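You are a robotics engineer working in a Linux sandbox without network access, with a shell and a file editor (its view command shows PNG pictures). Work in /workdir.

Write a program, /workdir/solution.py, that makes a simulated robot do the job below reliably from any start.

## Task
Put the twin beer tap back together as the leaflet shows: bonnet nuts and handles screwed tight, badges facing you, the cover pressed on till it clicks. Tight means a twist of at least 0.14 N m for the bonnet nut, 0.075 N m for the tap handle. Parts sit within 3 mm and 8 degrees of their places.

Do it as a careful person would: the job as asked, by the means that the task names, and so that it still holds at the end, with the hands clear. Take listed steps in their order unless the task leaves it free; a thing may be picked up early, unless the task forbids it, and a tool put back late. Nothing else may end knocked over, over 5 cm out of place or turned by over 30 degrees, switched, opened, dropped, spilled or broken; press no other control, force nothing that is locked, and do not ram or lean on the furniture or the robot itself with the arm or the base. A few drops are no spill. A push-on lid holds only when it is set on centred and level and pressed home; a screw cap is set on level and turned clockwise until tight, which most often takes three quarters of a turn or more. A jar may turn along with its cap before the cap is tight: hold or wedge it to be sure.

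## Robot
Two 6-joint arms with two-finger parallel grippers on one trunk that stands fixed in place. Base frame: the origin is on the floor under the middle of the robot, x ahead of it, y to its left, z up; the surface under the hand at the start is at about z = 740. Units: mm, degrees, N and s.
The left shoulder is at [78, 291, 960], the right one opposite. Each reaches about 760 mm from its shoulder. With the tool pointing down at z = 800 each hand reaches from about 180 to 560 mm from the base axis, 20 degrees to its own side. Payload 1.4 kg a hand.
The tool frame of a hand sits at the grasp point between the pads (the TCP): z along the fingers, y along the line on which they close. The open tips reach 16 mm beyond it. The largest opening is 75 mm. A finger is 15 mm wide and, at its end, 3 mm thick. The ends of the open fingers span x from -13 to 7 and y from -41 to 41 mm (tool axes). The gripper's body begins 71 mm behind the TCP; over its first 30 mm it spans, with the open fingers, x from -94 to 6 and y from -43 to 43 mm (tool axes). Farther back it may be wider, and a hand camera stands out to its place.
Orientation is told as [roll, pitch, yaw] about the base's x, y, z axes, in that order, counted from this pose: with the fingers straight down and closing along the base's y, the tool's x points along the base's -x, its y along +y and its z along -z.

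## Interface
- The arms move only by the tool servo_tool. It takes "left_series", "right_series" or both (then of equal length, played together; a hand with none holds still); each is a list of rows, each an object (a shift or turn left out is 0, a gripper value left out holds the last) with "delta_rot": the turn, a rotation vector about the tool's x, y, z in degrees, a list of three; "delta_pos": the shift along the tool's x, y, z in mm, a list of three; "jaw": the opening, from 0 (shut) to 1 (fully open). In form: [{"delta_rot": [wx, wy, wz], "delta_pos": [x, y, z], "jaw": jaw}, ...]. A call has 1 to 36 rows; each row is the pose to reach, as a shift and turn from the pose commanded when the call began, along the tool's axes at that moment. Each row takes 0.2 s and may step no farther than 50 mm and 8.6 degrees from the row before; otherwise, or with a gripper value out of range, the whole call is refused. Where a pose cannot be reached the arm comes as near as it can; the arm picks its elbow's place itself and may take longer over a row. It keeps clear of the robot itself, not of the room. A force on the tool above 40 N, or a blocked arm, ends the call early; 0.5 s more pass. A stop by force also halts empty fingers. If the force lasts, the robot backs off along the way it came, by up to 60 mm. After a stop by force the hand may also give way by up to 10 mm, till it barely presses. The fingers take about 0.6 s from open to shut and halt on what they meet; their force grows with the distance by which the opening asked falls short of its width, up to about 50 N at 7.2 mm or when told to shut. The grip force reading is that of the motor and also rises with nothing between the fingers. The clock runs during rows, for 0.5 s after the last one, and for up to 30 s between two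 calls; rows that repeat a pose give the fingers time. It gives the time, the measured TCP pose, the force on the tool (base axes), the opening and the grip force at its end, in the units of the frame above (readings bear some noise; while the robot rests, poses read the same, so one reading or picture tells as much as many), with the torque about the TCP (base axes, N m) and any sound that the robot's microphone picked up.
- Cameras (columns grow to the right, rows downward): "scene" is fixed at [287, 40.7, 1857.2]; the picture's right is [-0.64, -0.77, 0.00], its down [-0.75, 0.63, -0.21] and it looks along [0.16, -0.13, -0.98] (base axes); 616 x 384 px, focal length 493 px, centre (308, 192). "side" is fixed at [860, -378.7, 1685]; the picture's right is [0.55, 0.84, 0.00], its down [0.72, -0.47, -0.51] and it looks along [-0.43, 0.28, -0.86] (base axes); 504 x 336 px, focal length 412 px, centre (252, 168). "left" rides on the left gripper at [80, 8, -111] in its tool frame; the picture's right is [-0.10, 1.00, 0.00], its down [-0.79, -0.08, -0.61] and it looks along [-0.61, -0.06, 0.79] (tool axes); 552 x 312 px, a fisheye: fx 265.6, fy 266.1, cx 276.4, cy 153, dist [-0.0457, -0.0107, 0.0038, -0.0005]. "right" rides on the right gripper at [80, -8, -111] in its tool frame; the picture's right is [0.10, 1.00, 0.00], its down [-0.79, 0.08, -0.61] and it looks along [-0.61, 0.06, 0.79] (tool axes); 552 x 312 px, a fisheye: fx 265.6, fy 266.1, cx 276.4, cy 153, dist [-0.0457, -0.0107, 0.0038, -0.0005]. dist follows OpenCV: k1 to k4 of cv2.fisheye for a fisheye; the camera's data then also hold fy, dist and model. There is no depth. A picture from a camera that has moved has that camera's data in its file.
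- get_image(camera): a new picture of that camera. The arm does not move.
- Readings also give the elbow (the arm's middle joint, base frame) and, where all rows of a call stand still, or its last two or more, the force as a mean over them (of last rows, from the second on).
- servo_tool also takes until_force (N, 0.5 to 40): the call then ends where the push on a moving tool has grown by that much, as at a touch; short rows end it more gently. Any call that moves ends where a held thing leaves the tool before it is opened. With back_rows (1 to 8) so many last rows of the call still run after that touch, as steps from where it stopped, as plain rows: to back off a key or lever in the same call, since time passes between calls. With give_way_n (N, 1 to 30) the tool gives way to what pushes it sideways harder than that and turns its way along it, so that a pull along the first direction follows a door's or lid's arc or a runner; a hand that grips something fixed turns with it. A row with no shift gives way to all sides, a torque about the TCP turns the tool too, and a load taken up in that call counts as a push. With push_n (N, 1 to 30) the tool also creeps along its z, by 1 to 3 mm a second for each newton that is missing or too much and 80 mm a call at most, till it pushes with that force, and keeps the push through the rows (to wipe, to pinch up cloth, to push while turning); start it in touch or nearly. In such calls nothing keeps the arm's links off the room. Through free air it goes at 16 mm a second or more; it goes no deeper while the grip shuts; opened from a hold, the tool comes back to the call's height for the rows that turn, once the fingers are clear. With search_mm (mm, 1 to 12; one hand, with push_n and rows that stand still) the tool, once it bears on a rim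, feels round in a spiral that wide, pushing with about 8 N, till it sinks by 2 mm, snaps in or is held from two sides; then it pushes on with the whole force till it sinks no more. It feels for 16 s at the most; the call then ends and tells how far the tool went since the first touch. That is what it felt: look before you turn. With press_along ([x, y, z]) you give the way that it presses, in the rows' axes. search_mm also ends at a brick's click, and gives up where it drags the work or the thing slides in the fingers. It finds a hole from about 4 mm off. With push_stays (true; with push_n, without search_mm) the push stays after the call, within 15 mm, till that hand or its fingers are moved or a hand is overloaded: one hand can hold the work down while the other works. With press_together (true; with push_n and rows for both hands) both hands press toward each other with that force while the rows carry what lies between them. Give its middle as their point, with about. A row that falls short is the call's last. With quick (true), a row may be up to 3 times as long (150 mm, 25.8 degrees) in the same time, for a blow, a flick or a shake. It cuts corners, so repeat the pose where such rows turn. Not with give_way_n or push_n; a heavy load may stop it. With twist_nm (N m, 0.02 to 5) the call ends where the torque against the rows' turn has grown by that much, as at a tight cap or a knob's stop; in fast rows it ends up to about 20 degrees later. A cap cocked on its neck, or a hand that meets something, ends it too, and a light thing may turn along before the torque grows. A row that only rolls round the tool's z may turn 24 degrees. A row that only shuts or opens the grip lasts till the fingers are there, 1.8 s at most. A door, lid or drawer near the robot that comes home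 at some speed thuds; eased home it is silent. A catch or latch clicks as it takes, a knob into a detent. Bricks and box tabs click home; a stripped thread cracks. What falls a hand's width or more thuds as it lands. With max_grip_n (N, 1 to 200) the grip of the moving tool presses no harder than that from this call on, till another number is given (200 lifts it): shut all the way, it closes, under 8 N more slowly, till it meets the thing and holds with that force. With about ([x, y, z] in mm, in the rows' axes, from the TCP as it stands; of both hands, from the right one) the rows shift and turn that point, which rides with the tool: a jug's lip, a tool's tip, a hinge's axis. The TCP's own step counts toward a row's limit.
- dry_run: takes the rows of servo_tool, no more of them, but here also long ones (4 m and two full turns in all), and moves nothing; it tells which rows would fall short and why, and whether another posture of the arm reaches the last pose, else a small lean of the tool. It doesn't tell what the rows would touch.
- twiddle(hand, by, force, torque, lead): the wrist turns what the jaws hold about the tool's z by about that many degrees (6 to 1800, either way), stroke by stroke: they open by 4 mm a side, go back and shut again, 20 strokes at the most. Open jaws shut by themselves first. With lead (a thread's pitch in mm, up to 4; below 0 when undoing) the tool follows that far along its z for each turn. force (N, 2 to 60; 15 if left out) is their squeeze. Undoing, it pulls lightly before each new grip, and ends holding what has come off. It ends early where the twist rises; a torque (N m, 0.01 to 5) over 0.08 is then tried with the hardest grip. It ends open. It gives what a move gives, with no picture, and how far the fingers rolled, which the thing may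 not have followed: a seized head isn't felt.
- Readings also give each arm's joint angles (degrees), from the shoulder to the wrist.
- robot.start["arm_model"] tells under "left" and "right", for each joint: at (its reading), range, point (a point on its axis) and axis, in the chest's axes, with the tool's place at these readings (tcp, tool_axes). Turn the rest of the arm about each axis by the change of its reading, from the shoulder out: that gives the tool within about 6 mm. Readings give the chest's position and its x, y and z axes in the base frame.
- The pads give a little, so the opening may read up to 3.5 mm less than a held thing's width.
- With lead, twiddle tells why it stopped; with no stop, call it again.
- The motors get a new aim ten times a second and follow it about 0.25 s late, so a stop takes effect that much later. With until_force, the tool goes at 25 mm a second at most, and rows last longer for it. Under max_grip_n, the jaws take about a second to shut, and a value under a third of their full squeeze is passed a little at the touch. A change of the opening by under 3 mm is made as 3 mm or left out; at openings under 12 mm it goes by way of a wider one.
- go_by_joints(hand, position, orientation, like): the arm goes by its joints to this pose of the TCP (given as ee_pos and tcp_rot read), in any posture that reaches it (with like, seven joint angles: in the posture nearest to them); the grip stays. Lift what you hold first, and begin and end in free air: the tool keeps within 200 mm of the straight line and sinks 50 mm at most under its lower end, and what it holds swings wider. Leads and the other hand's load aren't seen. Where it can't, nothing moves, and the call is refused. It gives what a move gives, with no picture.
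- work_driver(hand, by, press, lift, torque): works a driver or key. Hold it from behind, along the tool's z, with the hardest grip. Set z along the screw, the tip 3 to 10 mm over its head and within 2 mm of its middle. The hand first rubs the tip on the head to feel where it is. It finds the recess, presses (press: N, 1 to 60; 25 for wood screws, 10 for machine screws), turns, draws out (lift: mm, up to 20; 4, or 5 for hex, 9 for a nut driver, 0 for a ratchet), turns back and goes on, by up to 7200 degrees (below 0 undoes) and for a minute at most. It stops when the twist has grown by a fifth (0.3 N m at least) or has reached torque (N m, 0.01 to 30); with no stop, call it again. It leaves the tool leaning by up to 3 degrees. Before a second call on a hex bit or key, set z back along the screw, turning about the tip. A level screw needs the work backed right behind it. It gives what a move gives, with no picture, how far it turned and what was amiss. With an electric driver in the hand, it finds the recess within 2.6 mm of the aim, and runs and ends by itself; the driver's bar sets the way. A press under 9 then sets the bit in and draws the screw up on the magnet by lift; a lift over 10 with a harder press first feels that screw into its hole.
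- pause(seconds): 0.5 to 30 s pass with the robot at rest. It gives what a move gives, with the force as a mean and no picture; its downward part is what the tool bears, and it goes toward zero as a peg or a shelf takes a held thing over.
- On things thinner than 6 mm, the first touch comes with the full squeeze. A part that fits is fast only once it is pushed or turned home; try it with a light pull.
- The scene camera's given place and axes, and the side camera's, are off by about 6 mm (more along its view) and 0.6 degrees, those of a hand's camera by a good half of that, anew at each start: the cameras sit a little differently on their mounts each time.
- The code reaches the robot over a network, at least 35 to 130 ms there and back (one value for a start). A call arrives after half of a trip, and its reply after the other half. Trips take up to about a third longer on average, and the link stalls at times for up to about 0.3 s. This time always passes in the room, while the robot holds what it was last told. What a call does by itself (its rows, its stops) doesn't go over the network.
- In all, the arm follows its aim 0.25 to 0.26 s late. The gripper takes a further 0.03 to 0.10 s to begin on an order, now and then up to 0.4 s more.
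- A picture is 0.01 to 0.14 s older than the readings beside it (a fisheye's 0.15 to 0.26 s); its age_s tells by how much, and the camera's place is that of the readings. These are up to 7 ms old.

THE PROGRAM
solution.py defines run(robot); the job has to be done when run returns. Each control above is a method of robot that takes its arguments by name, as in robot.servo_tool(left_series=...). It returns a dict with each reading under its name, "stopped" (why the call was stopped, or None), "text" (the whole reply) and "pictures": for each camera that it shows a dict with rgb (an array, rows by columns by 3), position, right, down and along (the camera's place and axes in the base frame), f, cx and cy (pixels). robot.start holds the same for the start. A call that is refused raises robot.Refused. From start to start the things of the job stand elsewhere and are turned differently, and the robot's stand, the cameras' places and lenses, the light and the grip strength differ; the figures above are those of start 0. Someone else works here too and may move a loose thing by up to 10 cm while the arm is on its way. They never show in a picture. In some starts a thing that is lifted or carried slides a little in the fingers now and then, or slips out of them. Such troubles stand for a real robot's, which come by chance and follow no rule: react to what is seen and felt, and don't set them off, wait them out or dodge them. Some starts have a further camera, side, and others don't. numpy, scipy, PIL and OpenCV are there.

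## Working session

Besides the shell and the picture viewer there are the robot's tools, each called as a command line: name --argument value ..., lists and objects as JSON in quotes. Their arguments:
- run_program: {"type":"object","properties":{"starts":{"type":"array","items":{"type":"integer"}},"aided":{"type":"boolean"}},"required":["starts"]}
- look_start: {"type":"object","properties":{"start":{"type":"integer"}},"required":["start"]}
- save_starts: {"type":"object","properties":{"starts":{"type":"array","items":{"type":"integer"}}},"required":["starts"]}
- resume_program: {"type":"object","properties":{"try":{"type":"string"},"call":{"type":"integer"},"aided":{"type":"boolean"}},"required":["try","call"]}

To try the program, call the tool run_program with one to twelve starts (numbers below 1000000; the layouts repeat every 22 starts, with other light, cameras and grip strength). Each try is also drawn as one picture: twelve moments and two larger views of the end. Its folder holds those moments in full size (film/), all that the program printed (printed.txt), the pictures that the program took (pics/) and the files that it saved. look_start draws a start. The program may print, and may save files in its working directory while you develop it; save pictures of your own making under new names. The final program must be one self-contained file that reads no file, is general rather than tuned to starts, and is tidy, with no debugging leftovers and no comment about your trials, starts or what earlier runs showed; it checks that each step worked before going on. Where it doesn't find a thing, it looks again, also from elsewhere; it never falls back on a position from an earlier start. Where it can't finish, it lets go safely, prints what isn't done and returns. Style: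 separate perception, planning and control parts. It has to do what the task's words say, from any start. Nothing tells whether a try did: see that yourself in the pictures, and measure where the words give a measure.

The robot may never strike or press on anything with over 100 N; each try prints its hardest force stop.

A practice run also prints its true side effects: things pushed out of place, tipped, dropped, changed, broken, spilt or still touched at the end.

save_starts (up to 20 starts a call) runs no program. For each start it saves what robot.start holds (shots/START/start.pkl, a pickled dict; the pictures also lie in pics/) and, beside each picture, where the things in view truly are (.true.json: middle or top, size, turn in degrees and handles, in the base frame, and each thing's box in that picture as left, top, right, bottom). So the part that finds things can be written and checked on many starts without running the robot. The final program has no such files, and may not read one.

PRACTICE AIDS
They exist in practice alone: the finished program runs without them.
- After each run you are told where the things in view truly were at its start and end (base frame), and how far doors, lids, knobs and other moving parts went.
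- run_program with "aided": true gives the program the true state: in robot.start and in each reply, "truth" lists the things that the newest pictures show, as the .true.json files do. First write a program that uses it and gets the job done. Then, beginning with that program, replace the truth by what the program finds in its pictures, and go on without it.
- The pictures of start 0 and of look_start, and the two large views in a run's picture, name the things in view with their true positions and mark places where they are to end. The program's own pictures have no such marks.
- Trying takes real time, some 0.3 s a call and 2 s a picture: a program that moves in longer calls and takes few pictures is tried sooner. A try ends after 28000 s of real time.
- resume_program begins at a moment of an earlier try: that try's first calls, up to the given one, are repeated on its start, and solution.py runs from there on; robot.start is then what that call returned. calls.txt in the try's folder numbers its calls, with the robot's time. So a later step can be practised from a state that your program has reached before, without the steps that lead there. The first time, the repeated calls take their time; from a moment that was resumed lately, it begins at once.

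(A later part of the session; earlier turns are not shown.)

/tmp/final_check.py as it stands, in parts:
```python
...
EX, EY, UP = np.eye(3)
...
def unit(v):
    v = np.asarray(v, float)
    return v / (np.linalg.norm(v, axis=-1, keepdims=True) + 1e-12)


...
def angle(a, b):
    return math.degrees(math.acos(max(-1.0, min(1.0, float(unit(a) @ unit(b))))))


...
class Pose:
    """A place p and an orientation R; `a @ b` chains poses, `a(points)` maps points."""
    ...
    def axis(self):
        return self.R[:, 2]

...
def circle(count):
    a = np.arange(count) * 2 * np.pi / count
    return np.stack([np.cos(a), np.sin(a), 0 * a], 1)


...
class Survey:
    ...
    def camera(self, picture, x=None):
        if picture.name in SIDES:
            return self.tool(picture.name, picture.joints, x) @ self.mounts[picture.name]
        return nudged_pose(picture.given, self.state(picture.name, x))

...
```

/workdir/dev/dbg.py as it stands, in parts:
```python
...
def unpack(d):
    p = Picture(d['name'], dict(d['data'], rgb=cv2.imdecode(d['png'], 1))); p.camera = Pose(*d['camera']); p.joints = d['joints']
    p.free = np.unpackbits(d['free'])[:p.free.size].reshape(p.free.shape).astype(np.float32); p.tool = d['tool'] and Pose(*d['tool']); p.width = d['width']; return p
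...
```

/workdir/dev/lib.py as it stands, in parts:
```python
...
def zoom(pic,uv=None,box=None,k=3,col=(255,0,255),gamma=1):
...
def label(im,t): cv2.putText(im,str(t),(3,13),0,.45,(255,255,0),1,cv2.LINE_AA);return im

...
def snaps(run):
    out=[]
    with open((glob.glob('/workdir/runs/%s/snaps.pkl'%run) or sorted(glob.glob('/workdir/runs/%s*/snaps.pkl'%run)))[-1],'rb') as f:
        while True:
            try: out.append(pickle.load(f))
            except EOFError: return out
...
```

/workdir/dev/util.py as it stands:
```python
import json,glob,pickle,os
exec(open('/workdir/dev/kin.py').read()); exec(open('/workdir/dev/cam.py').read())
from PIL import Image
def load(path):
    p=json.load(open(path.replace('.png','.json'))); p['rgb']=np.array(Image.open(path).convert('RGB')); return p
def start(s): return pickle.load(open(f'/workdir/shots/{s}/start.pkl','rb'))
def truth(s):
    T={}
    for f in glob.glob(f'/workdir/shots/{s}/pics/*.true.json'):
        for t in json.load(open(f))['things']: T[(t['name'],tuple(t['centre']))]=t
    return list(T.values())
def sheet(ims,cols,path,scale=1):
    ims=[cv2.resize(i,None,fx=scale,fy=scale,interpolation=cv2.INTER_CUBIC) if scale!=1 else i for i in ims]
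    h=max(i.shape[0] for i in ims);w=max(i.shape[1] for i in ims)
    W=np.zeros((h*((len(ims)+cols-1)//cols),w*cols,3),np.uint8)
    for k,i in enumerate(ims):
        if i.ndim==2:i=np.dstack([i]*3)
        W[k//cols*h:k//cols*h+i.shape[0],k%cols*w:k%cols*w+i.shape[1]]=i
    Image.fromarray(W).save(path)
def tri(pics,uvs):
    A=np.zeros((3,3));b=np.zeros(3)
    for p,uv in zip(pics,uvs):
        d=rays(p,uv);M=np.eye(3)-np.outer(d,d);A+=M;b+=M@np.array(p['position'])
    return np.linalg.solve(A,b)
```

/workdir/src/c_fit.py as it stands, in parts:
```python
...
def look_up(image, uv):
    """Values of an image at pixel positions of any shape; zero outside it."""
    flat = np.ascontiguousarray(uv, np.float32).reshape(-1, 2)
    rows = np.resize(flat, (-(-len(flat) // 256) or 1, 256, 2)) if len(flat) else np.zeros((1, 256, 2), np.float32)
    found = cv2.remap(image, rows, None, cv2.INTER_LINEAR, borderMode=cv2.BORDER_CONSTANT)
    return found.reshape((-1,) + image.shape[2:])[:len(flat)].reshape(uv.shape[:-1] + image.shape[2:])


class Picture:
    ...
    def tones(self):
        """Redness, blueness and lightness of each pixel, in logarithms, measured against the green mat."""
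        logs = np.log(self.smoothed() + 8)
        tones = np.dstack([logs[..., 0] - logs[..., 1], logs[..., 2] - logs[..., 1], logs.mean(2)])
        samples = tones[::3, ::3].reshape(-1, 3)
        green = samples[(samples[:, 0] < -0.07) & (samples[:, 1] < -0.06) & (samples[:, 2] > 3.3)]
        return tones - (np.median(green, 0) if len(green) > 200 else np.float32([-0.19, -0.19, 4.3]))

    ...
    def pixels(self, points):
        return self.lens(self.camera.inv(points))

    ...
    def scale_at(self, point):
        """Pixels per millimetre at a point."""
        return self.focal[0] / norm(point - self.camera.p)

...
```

```bash
cd /workdir; sed -n 72,192p runs/104_start152/log.txt | cut -c1-170 | grep -v "^ *$" | head -90; cat dev/pics.py | head -30; cat dev/lib.py | head -60
```

```text
CHECKPOINT 13 call 45 real 83 cpu 19 rss 443
STEP cover left
  send r 10 to [393.1, -54.7, 831.6] err [-2.2, -0.3, 0.4] [-0.2, 0.5, 0.4] F [-3.5, -1.8, 0.0] T [0.01, 0.05, 0.02] w 75.0 0.0  
  send r 9 to [421.9, -62.8, 838.9] err [0.2, 0.8, 1.2] [-0.1, -0.6, -0.2] F [-4.2, -1.3, 0.2] T [0.02, -0.03, -0.03] w 75.0 0.0  
improve right doubt 2.4 ['tap', 'left board', 'right board'] [[208.0, 321.0], [33.0, 40.0], [22.0, 42.0]]
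improve right doubt 2.5 ['tap', 'left board', 'right board'] [[369.0, 548.0], [12.0, 20.0], [0.0, 0.0]]
measure cover [(0, -115, 0.82, 0.75), (0, 74, 0.82, 0.75)]
inspect cover [432.85, -42.64, 747.05] 0.06 0.78
measure handle [(88, 54, 0.52, 0.13), (117, 31, 0.6, 0.16)]
measure bonnet nut [(90, -82, 0.64, 0.36), (89, 98, 0.6, 0.37), (0, 162, 0.48, 0.27), (28, -104, 0.45, 0.35)]
Route cove fit 1.08 ('right', 30, 30) [-108.0, 15.0, 7.0] 0
improve right doubt 5.3 ['part'] [[140.0, 180.0]]
improve right doubt 3.2 ['part'] [[148.0, 203.0]]
  send r 11 to [428.3, -45.2, 804.5] err [-0.7, -0.2, -1.0] [-0.3, 0.2, -0.3] F [3.0, 2.2, -0.7] T [0.01, 0.04, -0.03] w 58.0 0.0  
  send r 2 to [428.7, -45.1, 804.7] err [-1.2, -0.6, -1.6] [-0.3, 0.4, -0.4] F [-0.1, 0.7, -2.0] T [-0.03, 0.04, -0.07] w 58.0 0.0  
improve right doubt 2.8 ['tap', 'left board', 'right board', 'part'] [[333.0, 501.0], [23.0, 28.0], [0.0, 0.0], [152.0, 194.0]]
T 1 cover - fit 0.78 off [-108.4, 14.9, -96.0] tilt 0 F [0, 1, -2]
  send r 4 to [429.6, -44.1, 780.7] err [-0.1, 0.4, 1.1] [-0.1, 0.4, -0.5] F [-1.0, 1.0, 2.9] T [-0.03, 0.06, 0.0] w 58.0 0.0  
improve right doubt 1.8 ['tap', 'left board', 'right board', 'part'] [[230.0, 354.0], [25.0, 30.0], [0.0, 0.0], [146.0, 190.0]]
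T 2 cover - fit 0.77 off [-108.4, 14.9, -96.1] tilt 0 F [-1, 1, 3]
  send r 3 to [430.0, -44.4, 765.8] err [0.7, 0.5, 0.9] [0.1, 0.0, -0.4] F [-4.3, -3.1, 3.1] T [-0.01, -0.06, -0.04] w 58.0 0.0  
  send r 2 to [429.7, -44.2, 765.8] err [1.0, 0.9, 1.4] [0.2, -0.1, -0.3] F [0.2, 0.7, 1.5] T [0.02, -0.04, -0.06] w 58.0 0.0  
  send r 2 to [428.6, -44.3, 765.3] err [0.3, 1.1, 1.5] [0.2, -0.2, -0.2] F [-0.5, 0.6, 1.8] T [-0.07, 0.02, -0.08] w 58.0 0.0  
  send r 3 to [427.6, -45.4, 760.4] err [-0.8, 0.3, 1.4] [0.2, -0.1, -0.2] F [-3.3, -1.8, 0.9] T [-0.05, 0.05, -0.03] w 58.0 0.1  
  send r 2 to [429.0, -45.0, 759.9] err [-0.1, 0.4, 1.0] [0.2, -0.2, -0.1] F [-2.7, -1.6, 0.8] T [0.04, -0.01, 0.0] w 58.0 0.0  
  send r 2 to [429.0, -45.0, 759.9] err [-0.1, 0.4, 1.0] [0.2, -0.2, -0.1] F [-1.1, -0.3, 2.8] T [-0.03, 0.02, -0.03] w 42.8 49.8 {'max_grip_n': 200} 
gripped 42.8 43.6
  send r 5 to [428.1, -44.9, 802.3] err [-0.8, 0.5, -1.8] [0.2, -0.2, -0.1] F [0.5, 0.3, -2.8] T [0.05, -0.03, 0.03] w 42.8 50.1  
improve right doubt 3.1 ['part'] [[139.0, 179.0]]
improve right doubt 6.4 ['part'] [[139.0, 179.0]]
slide? 0.0 0.77 0.77 [-0.02, -0.08, -0.02, 0.09, 0.21, -0.04]
improve right doubt 6.1 ['part'] [[139.0, 179.0]]
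slide? 0.03 0.77 0.77 [-0.09, -0.07, 0.09, 0.09, 0.22, -0.05]
improve right doubt 1.6 ['tap', 'left board', 'right board'] [[291.0, 453.0], [31.0, 40.0], [0.0, 0.0]]
T 3 cover H fit 0.77 off [-109.0, 13.9, -54.3] tilt 0 F [0, 0, -3]
  send r 10 to [522.0, -65.4, 896.7] err [-15.4, -6.4, 18.3] [-0.1, 0.3, 0.4] F [-1.7, -0.8, -0.6] T [-0.03, 0.01, 0.0] w 0.0 38.2  heard: thud / stopped in row 8 (right 
TROUBLE cover left the right hand was stopped on its way
  send r 2 to [521.9, -65.3, 896.8] err [-0.1, 0.1, 0.1] [0.0, 0.0, 0.0] F [0.8, -0.3, 0.2] T [-0.01, 0.01, 0.01] w 12.0 0.0 {'max_grip_n': 200} 
  send r 4 to [522.7, -65.9, 919.4] err [0.8, -0.6, -2.4] [-0.0, 0.0, 0.0] F [2.1, 1.4, -1.4] T [0.04, -0.03, 0.01] w 12.0 0.1  
  send r 11 to [252.4, -289.9, 1007.5] err [0.9, 0.1, -0.7] [-0.3, -0.1, -0.1] F [2.9, 0.4, 1.0] T [-0.04, 0.0, -0.04] w 12.0 0.0  
improve scene doubt 0.2 ['tap', 'left board', 'right board'] [[158.0, 259.0], [52.0, 70.0], [43.0, 61.0]]
stock [('ball', 565, 246, 788, 1.0), ('badg', 569, 171, 783, 1.0), ('ball', 485, -369, 788, 1.0), ('badg', 513, -299, 783, 1.0), ('bonn', 303, -35, 757, 0.87), ('hand', 5
  send r 8 to [348.6, -94.1, 882.3] err [-1.8, -0.0, -0.5] [0.2, 0.5, 0.4] F [-2.8, -3.0, -0.8] T [0.05, 0.02, 0.05] w 12.0 0.0  
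  send r 15 to [411.6, -194.6, 883.0] err [-0.2, -0.6, -0.1] [-0.1, -0.2, -0.4] F [0.7, 0.8, 0.0] T [-0.02, 0.0, 0.01] w 12.0 0.2  
improve right doubt 2.0 ['tap', 'left board', 'right board'] [[222.0, 339.0], [54.0, 81.0], [68.0, 95.0]]
improve right doubt 1.8 ['tap', 'left board', 'right board'] [[208.0, 317.0], [1.0, 2.0], [0.0, 0.0]]
measure cover [(0, -113, 0.71, 0.73), (1, -45, 0.75, 0.73)]
inspect cover [435.71, -106.26, 747.05] 0.41 0.72
measure seat ring [(0, -123, 0.94, 0.84), (4, -122, 0.94, 0.84), (90, 63, 0.89, 0.66)]
measure seat ring [(90, 79, 0.19, 0.38), (62, -112, 0.25, 0.37), (0, 174, 0.22, 0.28)]
Route cove rest 10.36 ('right', 50, 50) [-106.0, -49.0, 7.0] 0
improve right doubt 3.7 ['part'] [[103.0, 130.0]]
improve right doubt 2.4 ['part'] [[63.0, 99.0]]
  send r 14 to [400.6, -112.1, 794.3] err [-0.5, 0.3, 0.4] [-0.1, 0.2, 0.3] F [0.2, -0.8, 2.2] T [-0.03, 0.07, 0.09] w 57.7 0.1  
  send r 2 to [402.1, -113.6, 793.5] err [0.2, -0.8, -0.3] [-0.2, 0.1, 0.1] F [1.6, 0.2, 1.3] T [-0.11, 0.04, -0.01] w 57.7 0.1  
improve right doubt 2.5 ['tap', 'left board', 'right board', 'part'] [[222.0, 360.0], [48.0, 71.0], [44.0, 65.0], [75.0, 131.0]]
T 4 cover - fit 0.57 off [77.5, -16.6, 0.1] tilt 1 F [2, 0, 1]
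  send r 4 to [417.3, -111.1, 772.0] err [-1.3, -1.7, -0.5] [-0.2, 0.1, -0.4] F [-2.7, -1.0, 1.9] T [-0.01, 0.05, -0.05] w 57.7 0.1  
improve right doubt 1.6 ['tap', 'left board', 'right board', 'part'] [[139.0, 230.0], [47.0, 73.0], [41.0, 57.0], [76.0, 131.0]]
T 5 cover - fit 0.58 off [77.4, -16.6, 0.2] tilt 1 F [-3, -1, 2]
  send r 3 to [425.8, -108.5, 761.2] err [-1.2, -1.4, -0.7] [-0.3, 0.1, -0.5] F [-1.9, 0.3, 1.1] T [-0.03, 0.07, -0.03] w 57.7 0.2  
  send r 2 to [425.8, -108.2, 761.3] err [-1.6, -1.3, -1.0] [-0.2, 0.2, -0.6] F [-0.1, 1.0, -0.8] T [-0.06, 0.02, -0.07] w 57.7 0.1  
  send r 3 to [426.9, -108.9, 758.1] err [-3.5, -2.7, -0.8] [-0.4, 0.6, -0.9] F [-9.5, -2.2, 6.7] T [-0.02, -0.43, -0.21] w 57.7 0.1  
  send r 2 to [426.7, -109.0, 757.1] err [-4.8, -3.4, -1.9] [-0.7, 0.7, -0.7] F [-8.7, 0.1, 7.8] T [-0.09, -0.45, -0.26] w 57.6 0.0  
  send r 2 to [426.9, -109.4, 756.0] err [-6.0, -4.5, -3.5] [-1.0, 1.1, -0.6] F [-13.3, -3.0, 9.3] T [0.11, -0.59, -0.21] w 57.6 0.0  
  send r 2 to [427.9, -112.9, 755.5] err [-5.0, -8.0, -4.0] [-0.7, 1.3, -2.8] F [-12.4, -4.8, 12.0] T [0.44, -0.68, -0.32] w 42.2 49.7 {'max_grip_n': 200} 
gripped 42.2 43.6
  send r 5 to [426.1, -111.5, 769.4] err [18.6, -3.0, -28.2] [1.4, 0.3, -4.0] F [1.1, -0.4, -2.2] T [0.02, -0.07, -0.08] w 41.6 49.5  stops so far: 1, the hardest at 40 N
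improve right doubt 3.0 ['part'] [[37.0, 103.0]]
improve right doubt 7.0 ['part'] [[40.0, 105.0]]
slide? 0.0 0.36 0.39 [1.89, -0.2, 2.77, -1.24, -3.4, 0.3]
improve right doubt 6.4 ['part'] [[69.0, 115.0]]
slide? 0.03 0.36 0.6 [-4.66, -0.33, 4.85, -1.58, -20.08, -1.53]
improve right doubt 16.2 ['part'] [[58.0, 114.0]]
slide? 0.08 0.36 0.51 [-8.5, -0.78, 19.12, 0.45, -10.35, -0.25]
SLID [-4.66, -0.33, 4.85, -1.58, -20.08, -1.53]
improve right doubt 1.4 ['tap', 'left board', 'right board'] [[114.0, 192.0], [43.0, 66.0], [44.0, 59.0]]
T 6 cover H fit 0.60 off [83.9, -21.8, 15.0] tilt 21 F [1, 0, -2]
TROUBLE cover left there is no free way for the right hand
NARROW 9
  send r 12 to [410.9, -116.1, 796.4] err [50.8, -25.8, -13.0] [-2.3, 0.6, -6.6] F [-1.1, -0.5, 3.2] T [-0.08, 0.06, -0.02] w 0.0 38.6  stops so far: 1, the hardest at 40
  send r 2 to [409.0, -94.0, 798.6] err [-1.7, 22.0, 2.0] [5.4, 0.3, 3.2] F [-4.9, 6.3, 4.4] T [-0.24, -0.07, -0.1] w 56.4 0.0 {'max_grip_n': 200} stops so far: 1, the ha
  send r 4 to [410.1, -111.9, 829.7] err [-0.7, 4.3, -1.6] [1.8, 0.1, 0.6] F [0.4, 0.0, -2.7] T [0.1, -0.03, -0.02] w 57.1 0.1  stops so far: 1, the hardest at 40 N
  send r 4 to [410.3, -109.5, 853.8] err [1.0, 1.9, -0.6] [1.0, -0.1, 0.4] F [-0.7, 0.5, -2.4] T [0.03, -0.01, -0.04] w 57.1 0.0  stops so far: 1, the hardest at 40 N
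  send r 11 to [371.8, -76.1, 897.3] err [0.1, 1.2, -0.0] [0.9, -0.2, 0.9] F [-3.4, -3.1, -0.9] T [0.04, -0.01, 0.05] w 57.1 0.0  stops so far: 1, the hardest at 40 N
  send r 24 to [455.9, -175.8, 896.1] err [0.7, 1.3, -1.2] [0.8, -0.1, -0.0] F [-4.8, 0.1, -1.0] T [-0.06, -0.01, -0.02] w 57.1 0.0  stops so far: 1, the hardest at 40 N
  send r 18 to [253.0, -291.0, 1004.1] err [2.6, -1.5, -4.1] [1.2, 0.2, 1.0] F [1.5, 0.5, -0.6] T [0.02, 0.0, 0.02] w 57.1 0.1  stops so far: 1, the hardest at 40 N
improve right doubt 2.2 ['tap', 'left board', 'right board'] [[305.0, 478.0], [37.0, 66.0], [35.0, 45.0]]
improve right doubt 2.0 ['tap', 'left board', 'right board'] [[309.0, 455.0], [8.0, 12.0], [4.0, 5.0]]
improve scene doubt 0.1 ['tap', 'left board', 'right board'] [[158.0, 259.0], [53.0, 71.0], [39.0, 59.0]]
from lib import *
# pics.py run snapnumbers : the whole pictures of snaps, with the believed part marked
S={d['no']:d for d in snaps(sys.argv[1])};K=all_kinds();ims=[]
for n in map(int,sys.argv[2].split(',')):
    d=S[n];p=unpack(d['pic']);P=p.camera@Pose(*d['seen']);e=P(K[d['kind']].shape.edges(P,p.camera.p)[0])
    ims.append(label(zoom(p,p.pixels(e),k=1,gamma=.75)[::-1,::-1].copy(),n))
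sheet(ims,min(2,len(ims)),'/workdir/v/a.png')
import os
os.environ['OMP_NUM_THREADS']='1';os.environ['OPENBLAS_NUM_THREADS']='1'
import json,glob,pickle,time,sys
from PIL import Image
VERB=[1]
def dbg(*a):
    if VERB[0]:print(*a)
for _f in sorted(glob.glob('/workdir/src/[a-y]_*.py')): exec(compile(open(_f).read(),_f,'exec'))
np.set_printoptions(suppress=True,linewidth=200,precision=2)
_u=open('/workdir/dev/util.py').read();exec(_u[_u.index('def load'):_u.index('def tri')])
def zoom(pic,uv=None,box=None,k=3,col=(255,0,255),gamma=1):
    im=pic.rgb if gamma==1 else (255*(pic.rgb/255)**gamma).astype(np.uint8)
    x0,y0,x1,y1=[int(v) for v in box] if box is not None else (0,0,im.shape[1],im.shape[0])
    M=np.array([[k,0,-x0*k+(k-1)/2],[0,k,-y0*k+(k-1)/2]],float)
    im=cv2.warpAffine(im,M,(int((x1-x0)*k),int((y1-y0)*k)),flags=cv2.INTER_CUBIC)
    if uv is not None:
        for U,c in (uv if isinstance(uv,list) else [(uv,col)]):
            for a in U@M[:,:2].T+M[:,2]:
                if abs(a).max()<1e4: cv2.circle(im,tuple(np.round(a).astype(int)),1 if k>=3 else 0,c,-1)
    return im
def label(im,t): cv2.putText(im,str(t),(3,13),0,.45,(255,255,0),1,cv2.LINE_AA);return im

def reading(o,s):
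    r=o[s+'_tcp_rot'];return Pose(o[s+'_ee_pos'],rz(r[2])@ry(r[1])@rx(r[0])@TOOL_DOWN)
def runpics(folder,s):
    d=start(s);gm={k:reading(d,k).inv@Picture(k,d['pictures'][k]).given for k in SIDES};out=[]
    for f in sorted(glob.glob(folder+'/pics/*.png')):
        n=f[:-4].split('_')[-1];p=Picture(n,load(f));p.no=int(os.path.basename(f).split('_')[0])
        if n in SIDES: p.joints=inverse(p.given@gm[n].inv,n)
        out.append(p)
    return out,gm
def blank(p,w=75):
    for h in finger_hulls(w): p.cover(p.tool(h),3)
    p.cover(p.tool(grid(np.linspace(-94, 8, 5), np.linspace(-60, 60, 9), -62)), 3)
exec(open('/workdir/dev/dbg.py').read().replace('def dbg(','def dbg_('))
def data(pat): return pickle.load(open(sorted(glob.glob('/workdir/runs/%s/d.pkl'%pat))[-1],'rb'))
SETS={13:'020',14:'020',15:'021',0:'021',1:'021',6:'021',18:'021',4:'021'}
def dataset(s):
    D=data('%s_start%d'%(SETS[s],s));S=unpack_survey(D['survey'])
    B=[t for t in D['truth'] if t['name']=='parts board'];a=[];b=[]
    for t in B:
        n=min(('left board','right board'),key=lambda n:norm(S.pose(n).p[:2]-t['centre'][:2]));a.append(S.pose(n).p);b.append(np.r_[t['centre'][:2],TABLE])
    a,b=np.array(a),np.array(b);dy=heading(a[1]-a[0])-heading(b[1]-b[0]) if len(a)>1 else 0
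    G=Pose(a.mean(0),rz(dy))@Pose(-b.mean(0))
    for t in D['truth']+[t for t,_,_ in D['parts']]:t['c']=G(t['centre'])
    return D,S
NAMES={'manifold cover':COVER,'seat ring':SEAT_RING,'friction ring':FRICTION_RING,'bonnet nut':NUT,'tap handle':HANDLE}
def racks(S):return [h for s in SIDES for k in(LEVER,BADGE) for h in Part(k,S.pose(s+' board')@racked(k,s)).hulls()]
def leaf(S,s):
    import ast
    l=[l for l in open(glob.glob('/workdir/runs/%s_start%d/log.txt'%(SETS[s],s))[0]) if l.startswith('leaflet')][-1]
    S.leaflet=on_table(*ast.literal_eval(l[8:l.index(']')+1]))(LEAFLET)
def snaps(run):
    out=[]
    with open((glob.glob('/workdir/runs/%s/snaps.pkl'%run) or sorted(glob.glob('/workdir/runs/%s*/snaps.pkl'%run)))[-1],'rb') as f:
        while True:
            try: out.append(pickle.load(f))
            except EOFError: return out
class _R:
    def __init__(s,n): s.start=start(n); s.Refused=Exception
```

```bash
cd /workdir; cat dev/dbg.py | cut -c1-220; grep -n "get_image" runs/104_start152/calls.txt | head -40 | cut -c1-60 | tr '\n' ';'; ls runs/104_start152/pics | grep png | head -70 | tr '\n' ' '; sed -n 23,72p src/c_fit.py
```

```text
# ---- development only ----
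import pickle, time, os
_LOG = []
def dbg(*a):
    if not _LOG: _LOG.append(open('log.txt', 'a'))
    print(*[np.round(v, 2).tolist() if isinstance(v, np.ndarray) else round(v, 2) if isinstance(v, float) else v for v in a], file=_LOG[0], flush=True)
TRACE = []
def words(reply):
    return ' / '.join(l for l in reply['text'].split('\n') if l.strip() and not l.startswith(('left_', 'right_', 'time', 'chest', 'left joints allow', 'right joints allow')))
def trace(arm, aims, opening, options):
    TRACE.append((arm.side, aims[-1].p, aims[-1].R, arm.joints, arm.reply[arm.side + '_joint angles'], arm.force, arm.torque, len(aims)))
    dbg('  send', arm.side[0], len(aims), 'to', arm.pose.p.round(1), 'err', (arm.reading.p - aims[-1].p).round(1), turn_of(arm.reading.R @ aims[-1].R.T).round(1), 'F', arm.force, 'T', arm.torque, 'w', arm.width, arm.repl
def pack(p):
    return dict(name=p.name, png=cv2.imencode('.png', p.rgb)[1], data=p.data, camera=(p.camera.p, p.camera.R), joints=p.joints, free=np.packbits(p.free > .5), tool=p.tool and (p.tool.p, p.tool.R), width=getattr(p, 'width
def unpack(d):
    p = Picture(d['name'], dict(d['data'], rgb=cv2.imdecode(d['png'], 1))); p.camera = Pose(*d['camera']); p.joints = d['joints']
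    p.free = np.unpackbits(d['free'])[:p.free.size].reshape(p.free.shape).astype(np.float32); p.tool = d['tool'] and Pose(*d['tool']); p.width = d['width']; return p
def pack_survey(S):
    return dict(x=S.x.copy(), covariance=S.covariance.copy(), mounts={s: (m.p, m.R) for s, m in S.mounts.items()}, known=list(S.known), furniture=S.furniture, leaflet=S.leaflet, bare=S.bare, joints=dict(S.joints))
def unpack_survey(d, S=None):
    S = S or Survey(); n = min(len(d['x']), len(S.x)); S.x[:n] = d['x'][:n]; S.covariance[:n, :n] = d['covariance'][:n, :n]; S.mounts = {s: Pose(*m) for s, m in d['mounts'].items()}
    S.known, S.furniture = [n for n in d['known'] if 'lever' not in n], d['furniture']; S.joints.update(d['joints']); S.leaflet = d.get('leaflet'); S.bare = d.get('bare', np.array(grid(np.arange(270., 560, 15), np.arange
SNAP = [0]; LAST = [{}]
def snap(picture, S, fits, kind):
    seen = picture.camera.inv @ S.pose('part'); pickle.dump(dict(no=SNAP[0] + 1, kind=kind.name, held=S.holder, seen=(seen.p, seen.R), pic=pack(picture), size=S.state('part size')[0]), open('snaps.pkl', 'ab'))
    k = 3; uv = picture.pixels(S.pose('part')((0, 0, 10))); x0, y0 = int(uv[0]) - 55, int(uv[1]) - 60
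    M = np.array([[k, 0, -x0 * k + 1], [0, k, -y0 * k + 1]], float)
    im = cv2.warpAffine((255 * (picture.rgb / 255) ** .75).astype(np.uint8), M, (330, 360), flags=cv2.INTER_CUBIC)
    for n, c in [('tap', (0, 255, 255)), ('part', (255, 0, 255))] + [(n, (255, 255, 0)) for n in S.known if 'lever' in n]:
        pts = S.pose(n)(S.shapes[n].edges(S.pose(n), picture.camera.p)[0])
        for a in picture.pixels(pts) @ M[:, :2].T + M[:, 2]:
            if abs(a).max() < 1e4: cv2.circle(im, tuple(np.round(a).astype(int)), 1 if n == 'part' else 0, c, -1)
    im = np.ascontiguousarray(im[::-1, ::-1]); SNAP[0] += 1
    cv2.putText(im, '%d %s' % (SNAP[0], {n[:1]: round(v, 2) for n, v in fits.items()}), (3, 13), 0, .4, (255, 255, 0), 1, cv2.LINE_AA)
    cv2.imwrite('s_%03d.png' % SNAP[0], im[..., ::-1]); LAST[0] = fits
class Counted:
    def __init__(s, robot, n=0): s._r, s.n, s.start, s.Refused, s.truth = robot, n, robot.start, robot.Refused, []
    def __getattr__(s, name):
        def call(**k):
            s.n += 1; r = getattr(s._r, name)(**k)
            if r.get('truth'): s.truth = r['truth']
            return r
        return call
def all_kinds(): return {k.name: k for k in LOOSE_KINDS + (LEVER, BADGE)}
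def checkpoint(J, name):
    C = J.cell; S = C.survey
    d = dict(n=C.robot.n, survey=pack_survey(S), parts=[(p.kind.name, p.pose.p, p.pose.R, p.match) for p in C.parts], usable=[a.side for a in C.usable], fixed=C.fixed_cameras,
             steps=[(k.name, s) for k, s in J.steps], arms={s: (a.aim.p, a.aim.R, a.lag) for s, a in C.arms.items()})
    pickle.dump(d, open('cp_%s.pkl' % name, 'wb')); dbg('CHECKPOINT', name, 'call', d['n'], 'real %.0f cpu %.0f rss %d' % (time.time() - T0, time.process_time(), __import__('resource').getrusage(0).ru_maxrss / 1024))
T0 = time.time()
def restore(robot, path):
    d = pickle.load(open('/workdir/runs/' + path, 'rb')); C = Cell(Counted(robot, d['n'])); S = C.survey; K = all_kinds(); J = Job(C)
    C.parts = [Part(K[n], Pose(p, R), m) for n, p, R, m in d['parts'] if K[n] in LOOSE_KINDS] + [part for (k, s), part in C.racked.items() if (k.name, s) in d['steps']]; C.usable = [C.arms[s] for s in d['usable']]; C.fix
    J.steps = [(K[n], s) for n, s in d['steps']]
    for step in STEPS:
        if step not in J.steps: S.mount(*step)
    unpack_survey(d['survey'], S); C.stock_boards()
    for s, (p, R, lag) in d['arms'].items(): C.arms[s].aim, C.arms[s].lag = Pose(p, R), lag
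    return J
TRUE_NAMES = {'cover': 'manifold cover', 'handle': 'tap handle'}
def true_of(C, kind, near):
    T = [t for t in getattr(C.robot, 'truth', []) if TRUE_NAMES.get(kind.name, kind.name) in t['name']]
    return min(T, key=lambda t: norm(np.array(t['centre']) - near), default={'centre': None})
def rep(K, cell=None, seat=None):
    if isinstance(K, Part): K = __import__('types').SimpleNamespace(cell=cell, kind=K.kind, seat=seat, arm=cell.usable[0])
    C = K.cell; S = C.survey; P = S.pose('part'); mid = P((0, 0, K.kind.height / 2)); t = true_of(C, K.kind, mid); off = S.pose('tap').R.T @ (P.p - K.seat.p)
    dbg('T', SNAP[0], K.kind.name[:6], 'H' if S.holder else '-', 'fit %.2f' % LAST[0].get('part', 0), 'off', off.round(1), 'tilt', round(angle(P.axis, UP)), 'F', K.arm.force.round(0).astype(int),
        *(('true', round(t['foot_top_z'][0] - K.seat.p[2], 1), 't%d' % t['tilt'], 'e-t', (mid - t['centre']).round(0).astype(int)) if t['centre'] else ()),
        *[('lev', t['tilt']) for t in [true_of(C, LEVER, K.seat.p)] if t.get('tilt', 0) > 2 and K.kind is not LEVER])
1:1 0.1 s get_image;2:2 0.2 s get_image;5:5 4.0 s get_image;6:6 4.0 s get_image;7:7 4.2 s get_image;9:9 7.0 s get_image;11:11 8.6 s get_image;13:13 10.5 s get_image;15:15 12.9 s get_image;17:17 15.1 s get_image;19:19 18.2 s get_image;21:21 20.3 s get_image;23:23 22.6 s get_image;25:25 26.0 s get_image;28:28 32.6 s get_image;30:30 34.1 s get_image;32:32 36.1 s get_image;34:34 38.3 s get_image;36:36 40.5 s get_image;38:38 43.5 s get_image;40:40 45.5 s get_image;42:42 48.4 s get_image;44:44 52.0 s get_image;47:47 71.7 s get_image;49:49 74.4 s get_image;52:52 80.2 s get_image;54:54 81.9 s get_image;62:62 90.4 s get_image;67:67 99.5 s get_image;69:69 102.5 s get_image;71:71 106.3 s get_image;74:74 113.8 s get_image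;76:76 115.6 s get_image;84:84 124.2 s get_image;90:90 138.9 s get_image;92:92 144.5 s get_image;94:94 148.9 s get_image;96:96 152.9 s get_image;98:98 156.2 s get_image;101:101 168.6 s get_image;000_left.png 000_right.png 000_scene.png 000_side.png 001_left.png 002_right.png 005_scene.png 006_left.png 007_right.png 009_left.png 011_left.png 014_left.png 016_left.png 018_left.png 021_left.png 023_left.png 025_left.png 028_left.png 032_right.png 034_right.png 036_right.png 039_right.png 041_right.png 044_right.png 046_right.png 048_right.png 051_right.png 056_right.png 058_right.png 062_right.png 064_right.png 074_right.png 080_scene.png 082_right.png 085_right.png 089_right.png 091_right.png 1002_left.png 1006_left.png 1008_left.png 100_right.png 1017_left.png 1019_left.png 1021_scene.png 1023_left.png 1025_left.png 1028_left.png 1030_left.png 1035_left.png 1037_left.png 1040_left.png 1042_left.png 1045_left.png 1047_left.png 1049_left.png 1052_left.png 1054_left.png 1057_left.png 1059_left.png 1061_left.png 1064_left.png 1066_left.png 1069_left.png 1072_left.png 1075_left.png 1077_left.png 1080_left.png 1082_left.png 1085_left.png 1087_left.png class Picture:
    """A picture with its lens and the best known pose of its camera."""

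    def __init__(self, name, data):
        self.rgb = np.asarray(data["rgb"])[..., :3]
        self.data = {k: v for k, v in data.items() if k != "rgb"}  # DBG
        self.focal = np.array([data["f"], data.get("fy", data["f"])], float)
        self.middle = np.array([data["cx"], data["cy"]], float)
        self.dist = list(data["dist"]) if data.get("model") == "fisheye" else None
        left, _, right = np.linalg.svd(np.array([data["right"], data["down"], data["along"]], float).T)
        self.camera = Pose(data["position"], left @ right)
        self.given, self.name = self.camera, name
        self.joints = self.tool = self.width = self.fits = None
        self.free = np.zeros(self.rgb.shape[:2], np.float32)
        self.free[2:-2, 2:-2] = 1
        if self.dist:
            v, u = np.mgrid[:self.rgb.shape[0], :self.rgb.shape[1]]
            self.free[np.hypot(u - self.middle[0], v - self.middle[1]) > self.focal[0]] = 0
        self.inside = self.free.copy()
        red, green, blue = cv2.split(self.smoothed())
        light = (red + green + blue) / 3
        level = cv2.GaussianBlur(light, (0, 0), 4)[..., None] + 20
        layers = np.dstack([0.7 * light, 1.6 * (red - green), 1.2 * (blue - green)])
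        self.slope_u = cv2.Sobel(layers, cv2.CV_32F, 1, 0) / (8 * level)
        self.slope_v = cv2.Sobel(layers, cv2.CV_32F, 0, 1) / (8 * level)

    def smoothed(self):
        return cv2.GaussianBlur(self.rgb.astype(np.float32), (0, 0), 0.7)

    @cached_property
    def tones(self):
        """Redness, blueness and lightness of each pixel, in logarithms, measured against the green mat."""
        logs = np.log(self.smoothed() + 8)
        tones = np.dstack([logs[..., 0] - logs[..., 1], logs[..., 2] - logs[..., 1], logs.mean(2)])
        samples = tones[::3, ::3].reshape(-1, 3)
        green = samples[(samples[:, 0] < -0.07) & (samples[:, 1] < -0.06) & (samples[:, 2] > 3.3)]
        return tones - (np.median(green, 0) if len(green) > 200 else np.float32([-0.19, -0.19, 4.3]))

    def differs_from(self, other):
        """Whether the view has shifted between two pictures of one camera, whatever their brightness."""
        change = cv2.GaussianBlur(self.tones[..., 2] - other.tones[..., 2], (0, 0), 1.5)[self.inside > 0]
        return np.ptp(np.percentile(change, [2, 98])) > 0.2

    def colour(self, name):
        """How much each pixel looks like this material, from 0 to 1."""
        likeness = 1.0
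        for tone, (low, high), soft in zip(cv2.split(self.tones), COLOURS[name], (0.08, 0.08, 0.2)):
            likeness = likeness * np.clip(np.minimum(tone - low, high - tone) / soft + 0.5, 0, 1)
        return likeness
```

```bash
cd /workdir/dev; cat > t36.py <<'EOF'
from lib import *
ims=[]
def crop(d):
    p=unpack(d['pic']);P=p.camera@Pose(*d['seen']);c=p.pixels(P((0,0,10)));r=36*p.scale_at(P.p)
    return cv2.resize(zoom(p,None,(c[0]-r,c[1]-r,c[0]+r,c[1]+r),k=3)[::-1,::-1].copy(),(150,150))
S=[d for d in snaps('104_start152') if d['kind']=='cover']
last=True;n=0
for d in S:
    if not d['held'] and last and n<12: ims.append(label(crop(d),d['no']));n+=1
    last=d['held']
for f in sorted(glob.glob('/workdir/runs/10[0-4]_start*/snaps.pkl'))[:30]:
    with open(f,'rb') as h: d=pickle.load(h)
    if d['kind']=='cover': ims.append(label(crop(d),f.split('/')[-2][-3:]))
sheet(ims[:40],8,'/workdir/v/a.png')
EOF
rm -f ../v/a.png; ./py t36.py
```

```text
(no output)
```

View /workdir/v/a.png

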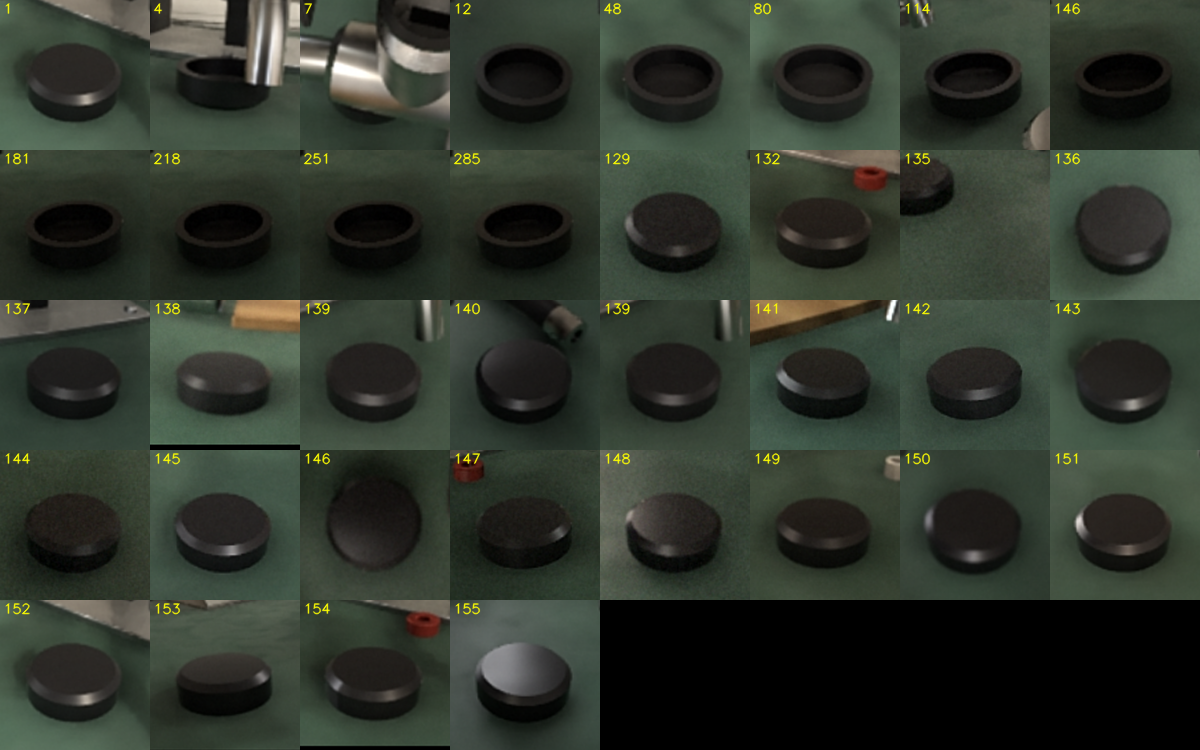

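```bash
cd /workdir/dev; cat > t37.py <<'EOF'
from lib import *
rows=[]
def feats(p,P):
    top=P((0,0,14)); L=p.tones[...,2]
    away=unit((top-p.camera.p)*[1,1,0]); ways=circle(24)
    at=lambda r,w=ways:look_up(L,p.pixels(top+r*w))
    free=look_up(p.free,p.pixels(top+19*ways)).mean()
    rim=np.max([at(r) for r in (19,20)],0); inn=at(14.5)
    far=ways@away>0.5
    return [np.percentile(rim-inn,20),np.median(rim-inn),np.median(at(8,-ways[far]))-np.median(inn[far]),free,90-angle(p.camera.p-top,UP),p.scale_at(top)]
for f in sorted(glob.glob('/workdir/runs/*/snaps.pkl')):
    run=f.split('/')[-2]
    with open(f,'rb') as h:
        while True:
            try: d=pickle.load(h)
            except Exception: break
            if d['kind']!='cover': break
            if d['held']:
                if run!='104_start152': break
                continue
            try:
                p=unpack(d['pic']);P=p.camera@Pose(*d['seen'])
            except Exception as e: break
            if P.p[2]>760 or P.axis[2]<.95: continue
            rows.append((run,d['no'],run=='104_start152' and d['no']>3,feats(p,P)))
pickle.dump(rows,open('/tmp/cov.pkl','wb'))
for fl in (0,1):
    F=np.array([r[3] for r in rows if r[2]==fl]);print(fl,len(F));print(np.percentile(F,[0,2,10,50,90,98,100],axis=0))
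for r in sorted([r for r in rows if not r[2]],key=lambda r:-r[3][0])[:10]:print(r[0],r[1],np.array(r[3]))
for r in sorted([r for r in rows if r[2]],key=lambda r:r[3][0])[:10]:print(r[0],r[1],np.array(r[3]))
EOF
time ./py t37.py
```

```text
0 381
[[-0.49 -0.36 -0.94  1.   10.39  1.41]
 [-0.4  -0.23 -0.22  1.   12.59  1.46]
 [-0.28 -0.08 -0.18  1.   21.47  1.53]
 [-0.01  0.21 -0.08  1.   32.13  1.67]
 [ 0.19  0.44  0.07  1.   48.97  1.78]
 [ 0.27  0.53  0.49  1.   79.8   1.85]
 [ 0.42  0.64  0.74  1.   87.19  1.99]]
1 44
[[-0.48 -0.15 -1.78  1.   10.07  1.47]
 [-0.46 -0.14 -1.74  1.   13.6   1.48]
 [ 0.03  0.12 -1.67  1.   20.35  1.54]
 [ 0.12  0.72 -0.33  1.   29.87  1.64]
 [ 0.3   0.93  0.43  1.   43.99  1.77]
 [ 0.88  1.25  1.64  1.   82.15  1.78]
 [ 1.    1.37  1.74  1.   84.06  1.79]]
063_start19 2 [ 0.42  0.55 -0.15  1.   32.49  1.76]
065_start35 2 [ 0.32  0.41 -0.11  1.   30.33  1.7 ]
063_start19 1 [ 0.29  0.5  -0.06  1.   39.76  1.58]
068_start41 2 [ 0.29  0.42 -0.23  1.   30.66  1.73]
104_start151 2 [ 0.28  0.43 -0.13  1.   31.08  1.73]
075_start55 2 [ 0.28  0.56 -0.01  1.   41.97  1.71]
052_start18 2 [ 0.28  0.55 -0.05  1.   41.29  1.7 ]
081_start106 2 [ 0.27  0.64 -0.19  1.   40.88  1.72]
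065_start35 1 [ 0.27  0.49 -0.04  1.   37.91  1.56]
099_start129 2 [ 0.26  0.54 -0.18  1.   32.74  1.76]
104_start152 8 [-0.48 -0.15 -0.07  1.   56.24  1.7 ]
104_start152 7 [-0.45 -0.14  0.64  1.   60.81  1.5 ]
104_start152 503 [-0.06 -0.01  1.63  1.   84.06  1.68]
104_start152 502 [-0.04  0.03  1.74  1.   81.84  1.47]
104_start152 437 [ 0.03  0.71 -0.34  1.   29.66  1.76]
104_start152 49 [ 0.04  0.73 -0.36  1.   29.29  1.76]
104_start152 574 [ 0.05  0.68 -0.45  1.   28.44  1.65]
104_start152 219 [ 0.05  0.15 -1.73  1.   20.37  1.69]
104_start152 358 [ 0.06  0.83 -0.28  1.   29.73  1.77]
104_start152 469 [ 0.06  0.84 -0.23  1.   29.62  1.77]
real	0m7.154s
user	0m6.532s
sys	0m0.311s
```

```bash
cd /workdir/dev; cat > t38.py <<'EOF'
from lib import *
ims=[]
for run,nos in (('104_start152',(12,13,49,219,218,437,502,503)),('063_start19',(1,2)),('065_start35',(2,)),('104_start151',(2,))):
    S={d['no']:d for d in snaps(run)}
    for n in nos:
        d=S[n];p=unpack(d['pic']);P=p.camera@Pose(*d['seen']);top=P((0,0,14));c=p.pixels(P((0,0,10)));r=36*p.scale_at(P.p)
        im=zoom(p,[(p.pixels(top+14.5*circle(24)),(255,0,255)),(p.pixels(top+19.5*circle(24)),(255,255,0))],(c[0]-r,c[1]-r,c[0]+r,c[1]+r),k=3,gamma=.6)
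        ims.append(label(cv2.resize(im[::-1,::-1].copy(),(260,260)),'%d %.1f %.0f'%(n,P.p[2],angle(P.axis,UP))))
sheet(ims,4,'/workdir/v/a.png')
EOF
rm -f ../v/a.png; ./py t38.py; sed -n 225,268p ../src/a_geometry.py; sed -n 1,22p ../src/c_fit.py; grep -n "def view" -A14 ../src/q_cell.py; sed -n 147,168p ../src/m_paths.py
```

```text
class Turned:
    """A turned solid. The profile's (radius, height) points run from the foot outward and up to the top."""

    def __init__(self, profile, pose=Pose(), step=2.5, smooth=(), solid=True):
        self.profile, self.pose, self.step = np.array(profile, float), pose, step
        self.runs = np.diff(self.profile, axis=0)
        self.normals = unit(self.runs[:, ::-1] * [1, -1])
        self.hulls = []
        if solid:
            rising = np.flatnonzero(self.runs[:, 1] > 0)
            for group in np.split(rising, np.flatnonzero(np.diff(rising) > 1) + 1):
                levels = self.profile[group[0]:group[-1] + 2]
                self.hulls.append(pose(np.concatenate([circle(12) * r + z * UP for r, z in levels])))
        self.solids = [hull_planes(hull) for hull in self.hulls]
        rings = [(k, circle(max(12, round(2 * np.pi * self.profile[k, 0] / step))))
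                 for k in range(1, len(self.profile) - 1)] if step else []
        self.index = np.concatenate([np.full(len(ring), k) for k, ring in rings] or [np.zeros(0, int)])
        self.outward = np.concatenate([ring for _, ring in rings] or [np.zeros((0, 3))])
        self.points = self.outward * self.profile[self.index, :1] + self.profile[self.index, 1:] * UP
        self.sharp = ~np.isin(self.index, smooth)

    def edges(self, eye):
        """Points and tangents of the creases and the outline as seen from `eye`."""
        if not self.step:
            return self.points, self.points
        eye = self.pose.inv(eye)
        sight = eye - self.points
        sight = np.stack([(sight * self.outward).sum(1), sight[:, 2]], 1)
        below = (sight * self.normals[self.index - 1]).sum(1) > 0
        above = (sight * self.normals[self.index]).sum(1) > 0
        keep = (below != above) | (below & above & self.sharp)
        points, tangents = [self.points[keep]], [self.outward[keep][:, [1, 0, 2]] * [-1, 1, 0]]
        distance, bearing = math.hypot(eye[0], eye[1]) + 1e-9, math.atan2(eye[1], eye[0])
        for start, run, (nr, nz) in zip(self.profile, self.runs, self.normals):
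            graze = (nr * start[0] - nz * (eye[2] - start[1])) / (nr * distance) if nr > 0.2 else 2.0
            if abs(graze) < 1 and norm(run) > 0.6 * self.step:
                for a in (bearing + math.acos(graze), bearing - math.acos(graze)):
                    plane = np.array([[math.cos(a), math.sin(a), 0], [0, 0, 1]])
                    line = line_points(start @ plane, (start + run) @ plane, self.step)
                    points.append(line[0])
                    tangents.append(line[1])
        return self.pose(np.concatenate(points)), np.concatenate(tangents) @ self.pose.R.T




# ----------------------------------------------------------------------------
# Perception: pictures, and fitting the edges of a model to them
# ----------------------------------------------------------------------------

ANY = (-9.0, 9.0)
COLOURS = {"mat": ((-0.2, 0.11), (-0.15, 0.15), ANY), "wood": ((0.36, 0.66), (-0.42, -0.08), ANY),
           "brass": ((0.15, 0.7), (-1.0, -0.22), ANY), "grey": ((0.12, 0.4), (-0.12, 0.3), ANY),
           "paper": ((0.12, 0.4), (-0.15, 0.25), (0.25, 9.0)), "red": ((0.58, 9.0), (-0.18, 0.45), ANY),
           "black": ((0.09, 0.4), (-0.1, 0.35), (-9.0, 0.0)), "white": ((0.1, 0.38), (-0.1, 0.3), (-0.2, 9.0)),
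           "yellow": ((0.3, 0.75), (-9.0, -0.55), ANY), "blue": ((-9.0, 0.15), (0.3, 9.0), ANY)}


def look_up(image, uv):
    """Values of an image at pixel positions of any shape; zero outside it."""
    flat = np.ascontiguousarray(uv, np.float32).reshape(-1, 2)
    rows = np.resize(flat, (-(-len(flat) // 256) or 1, 256, 2)) if len(flat) else np.zeros((1, 256, 2), np.float32)
    found = cv2.remap(image, rows, None, cv2.INTER_LINEAR, borderMode=cv2.BORDER_CONSTANT)
    return found.reshape((-1,) + image.shape[2:])[:len(flat)].reshape(uv.shape[:-1] + image.shape[2:])


55:    def view(self, target, wish, arms=None, blockers=(), earlier=()):
56-        """A list with one picture of a point, or with none. The nearer hand takes it, unless the other sees much better."""
57-        blockers, options = Solids(stand(2) + list(blockers)), []
58-        for rank, arm in enumerate(sorted(arms or self.usable, key=lambda arm: norm(target - shoulder(arm.side)))):
59-            room = Room(self.survey.solids() + self.clutter(), parked_balls(opposite(arm.side)))
60-            options += [(cost + 2 * rank, joints, arm)
61-                        for cost, joints in viewpoints(self.survey, arm.side, room, target, wish, blockers, earlier)]
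62-        for _, joints, arm in sorted(options, key=first):
63-            with suppress(Trouble):
64-                self.park(self.other(arm))
65-                arm.travel(joints, self.room(arm))
66-                return [self.picture(arm.side)]
67-        return []
68-
69-    def find_tap(self):
def viewpoints(survey, side, room, target, wish, blockers, earlier):
    """A few (cost, joint readings) at which a hand's camera sees a point beyond the fingertips.

    The best are near the wished (turn, lean, distance), have no blockers in the way, and differ from the earlier pictures.
    """
    mount, bearing = survey.mounts[side], heading(target - shoulder(side))
    sight, points, rated = mount.R @ rx(14) @ UP, target + 3 * UP + 10 * circle(6), []
    for change in itertools.product(range(-120, 121, 20), range(-50, 41, 10), (0, 70, 160)):
        turn, lean, distance = np.add(wish, change)
        R = leaning(bearing + turn, lean)
        eye = target - distance * R @ sight
        joints = survey.joints_for(side, Pose(eye - R @ mount.p, R))
        if survey.joint_room(side, joints) >= 3 and joints[2] > 30:
            hidden = blockers.hide(points, eye).sum()
            likeness = sum(max(0.0, 1 - angle(eye - target, picture.camera.p - target) / 25) for picture in earlier)
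            grazing = max(0.0, angle(eye - target, UP) - 60)
            cost = np.abs(change) @ [1 / 40, 1 / 20, 1 / 100] + 1.5 * hidden + 4 * likeness + grazing / 5
            rated += [(cost, joints)] * bool(hidden < 5)
    hand = np.concatenate([finger_balls(75), palm_balls(side)])
    roomy = ((cost, joints) for cost, joints in sorted(rated, key=first)
             if room.gap(np.concatenate([placed(hand, survey.tool(side, joints)), link_balls(joints, side)[1]])) >= 20)
    return list(itertools.islice(roomy, 3))
```

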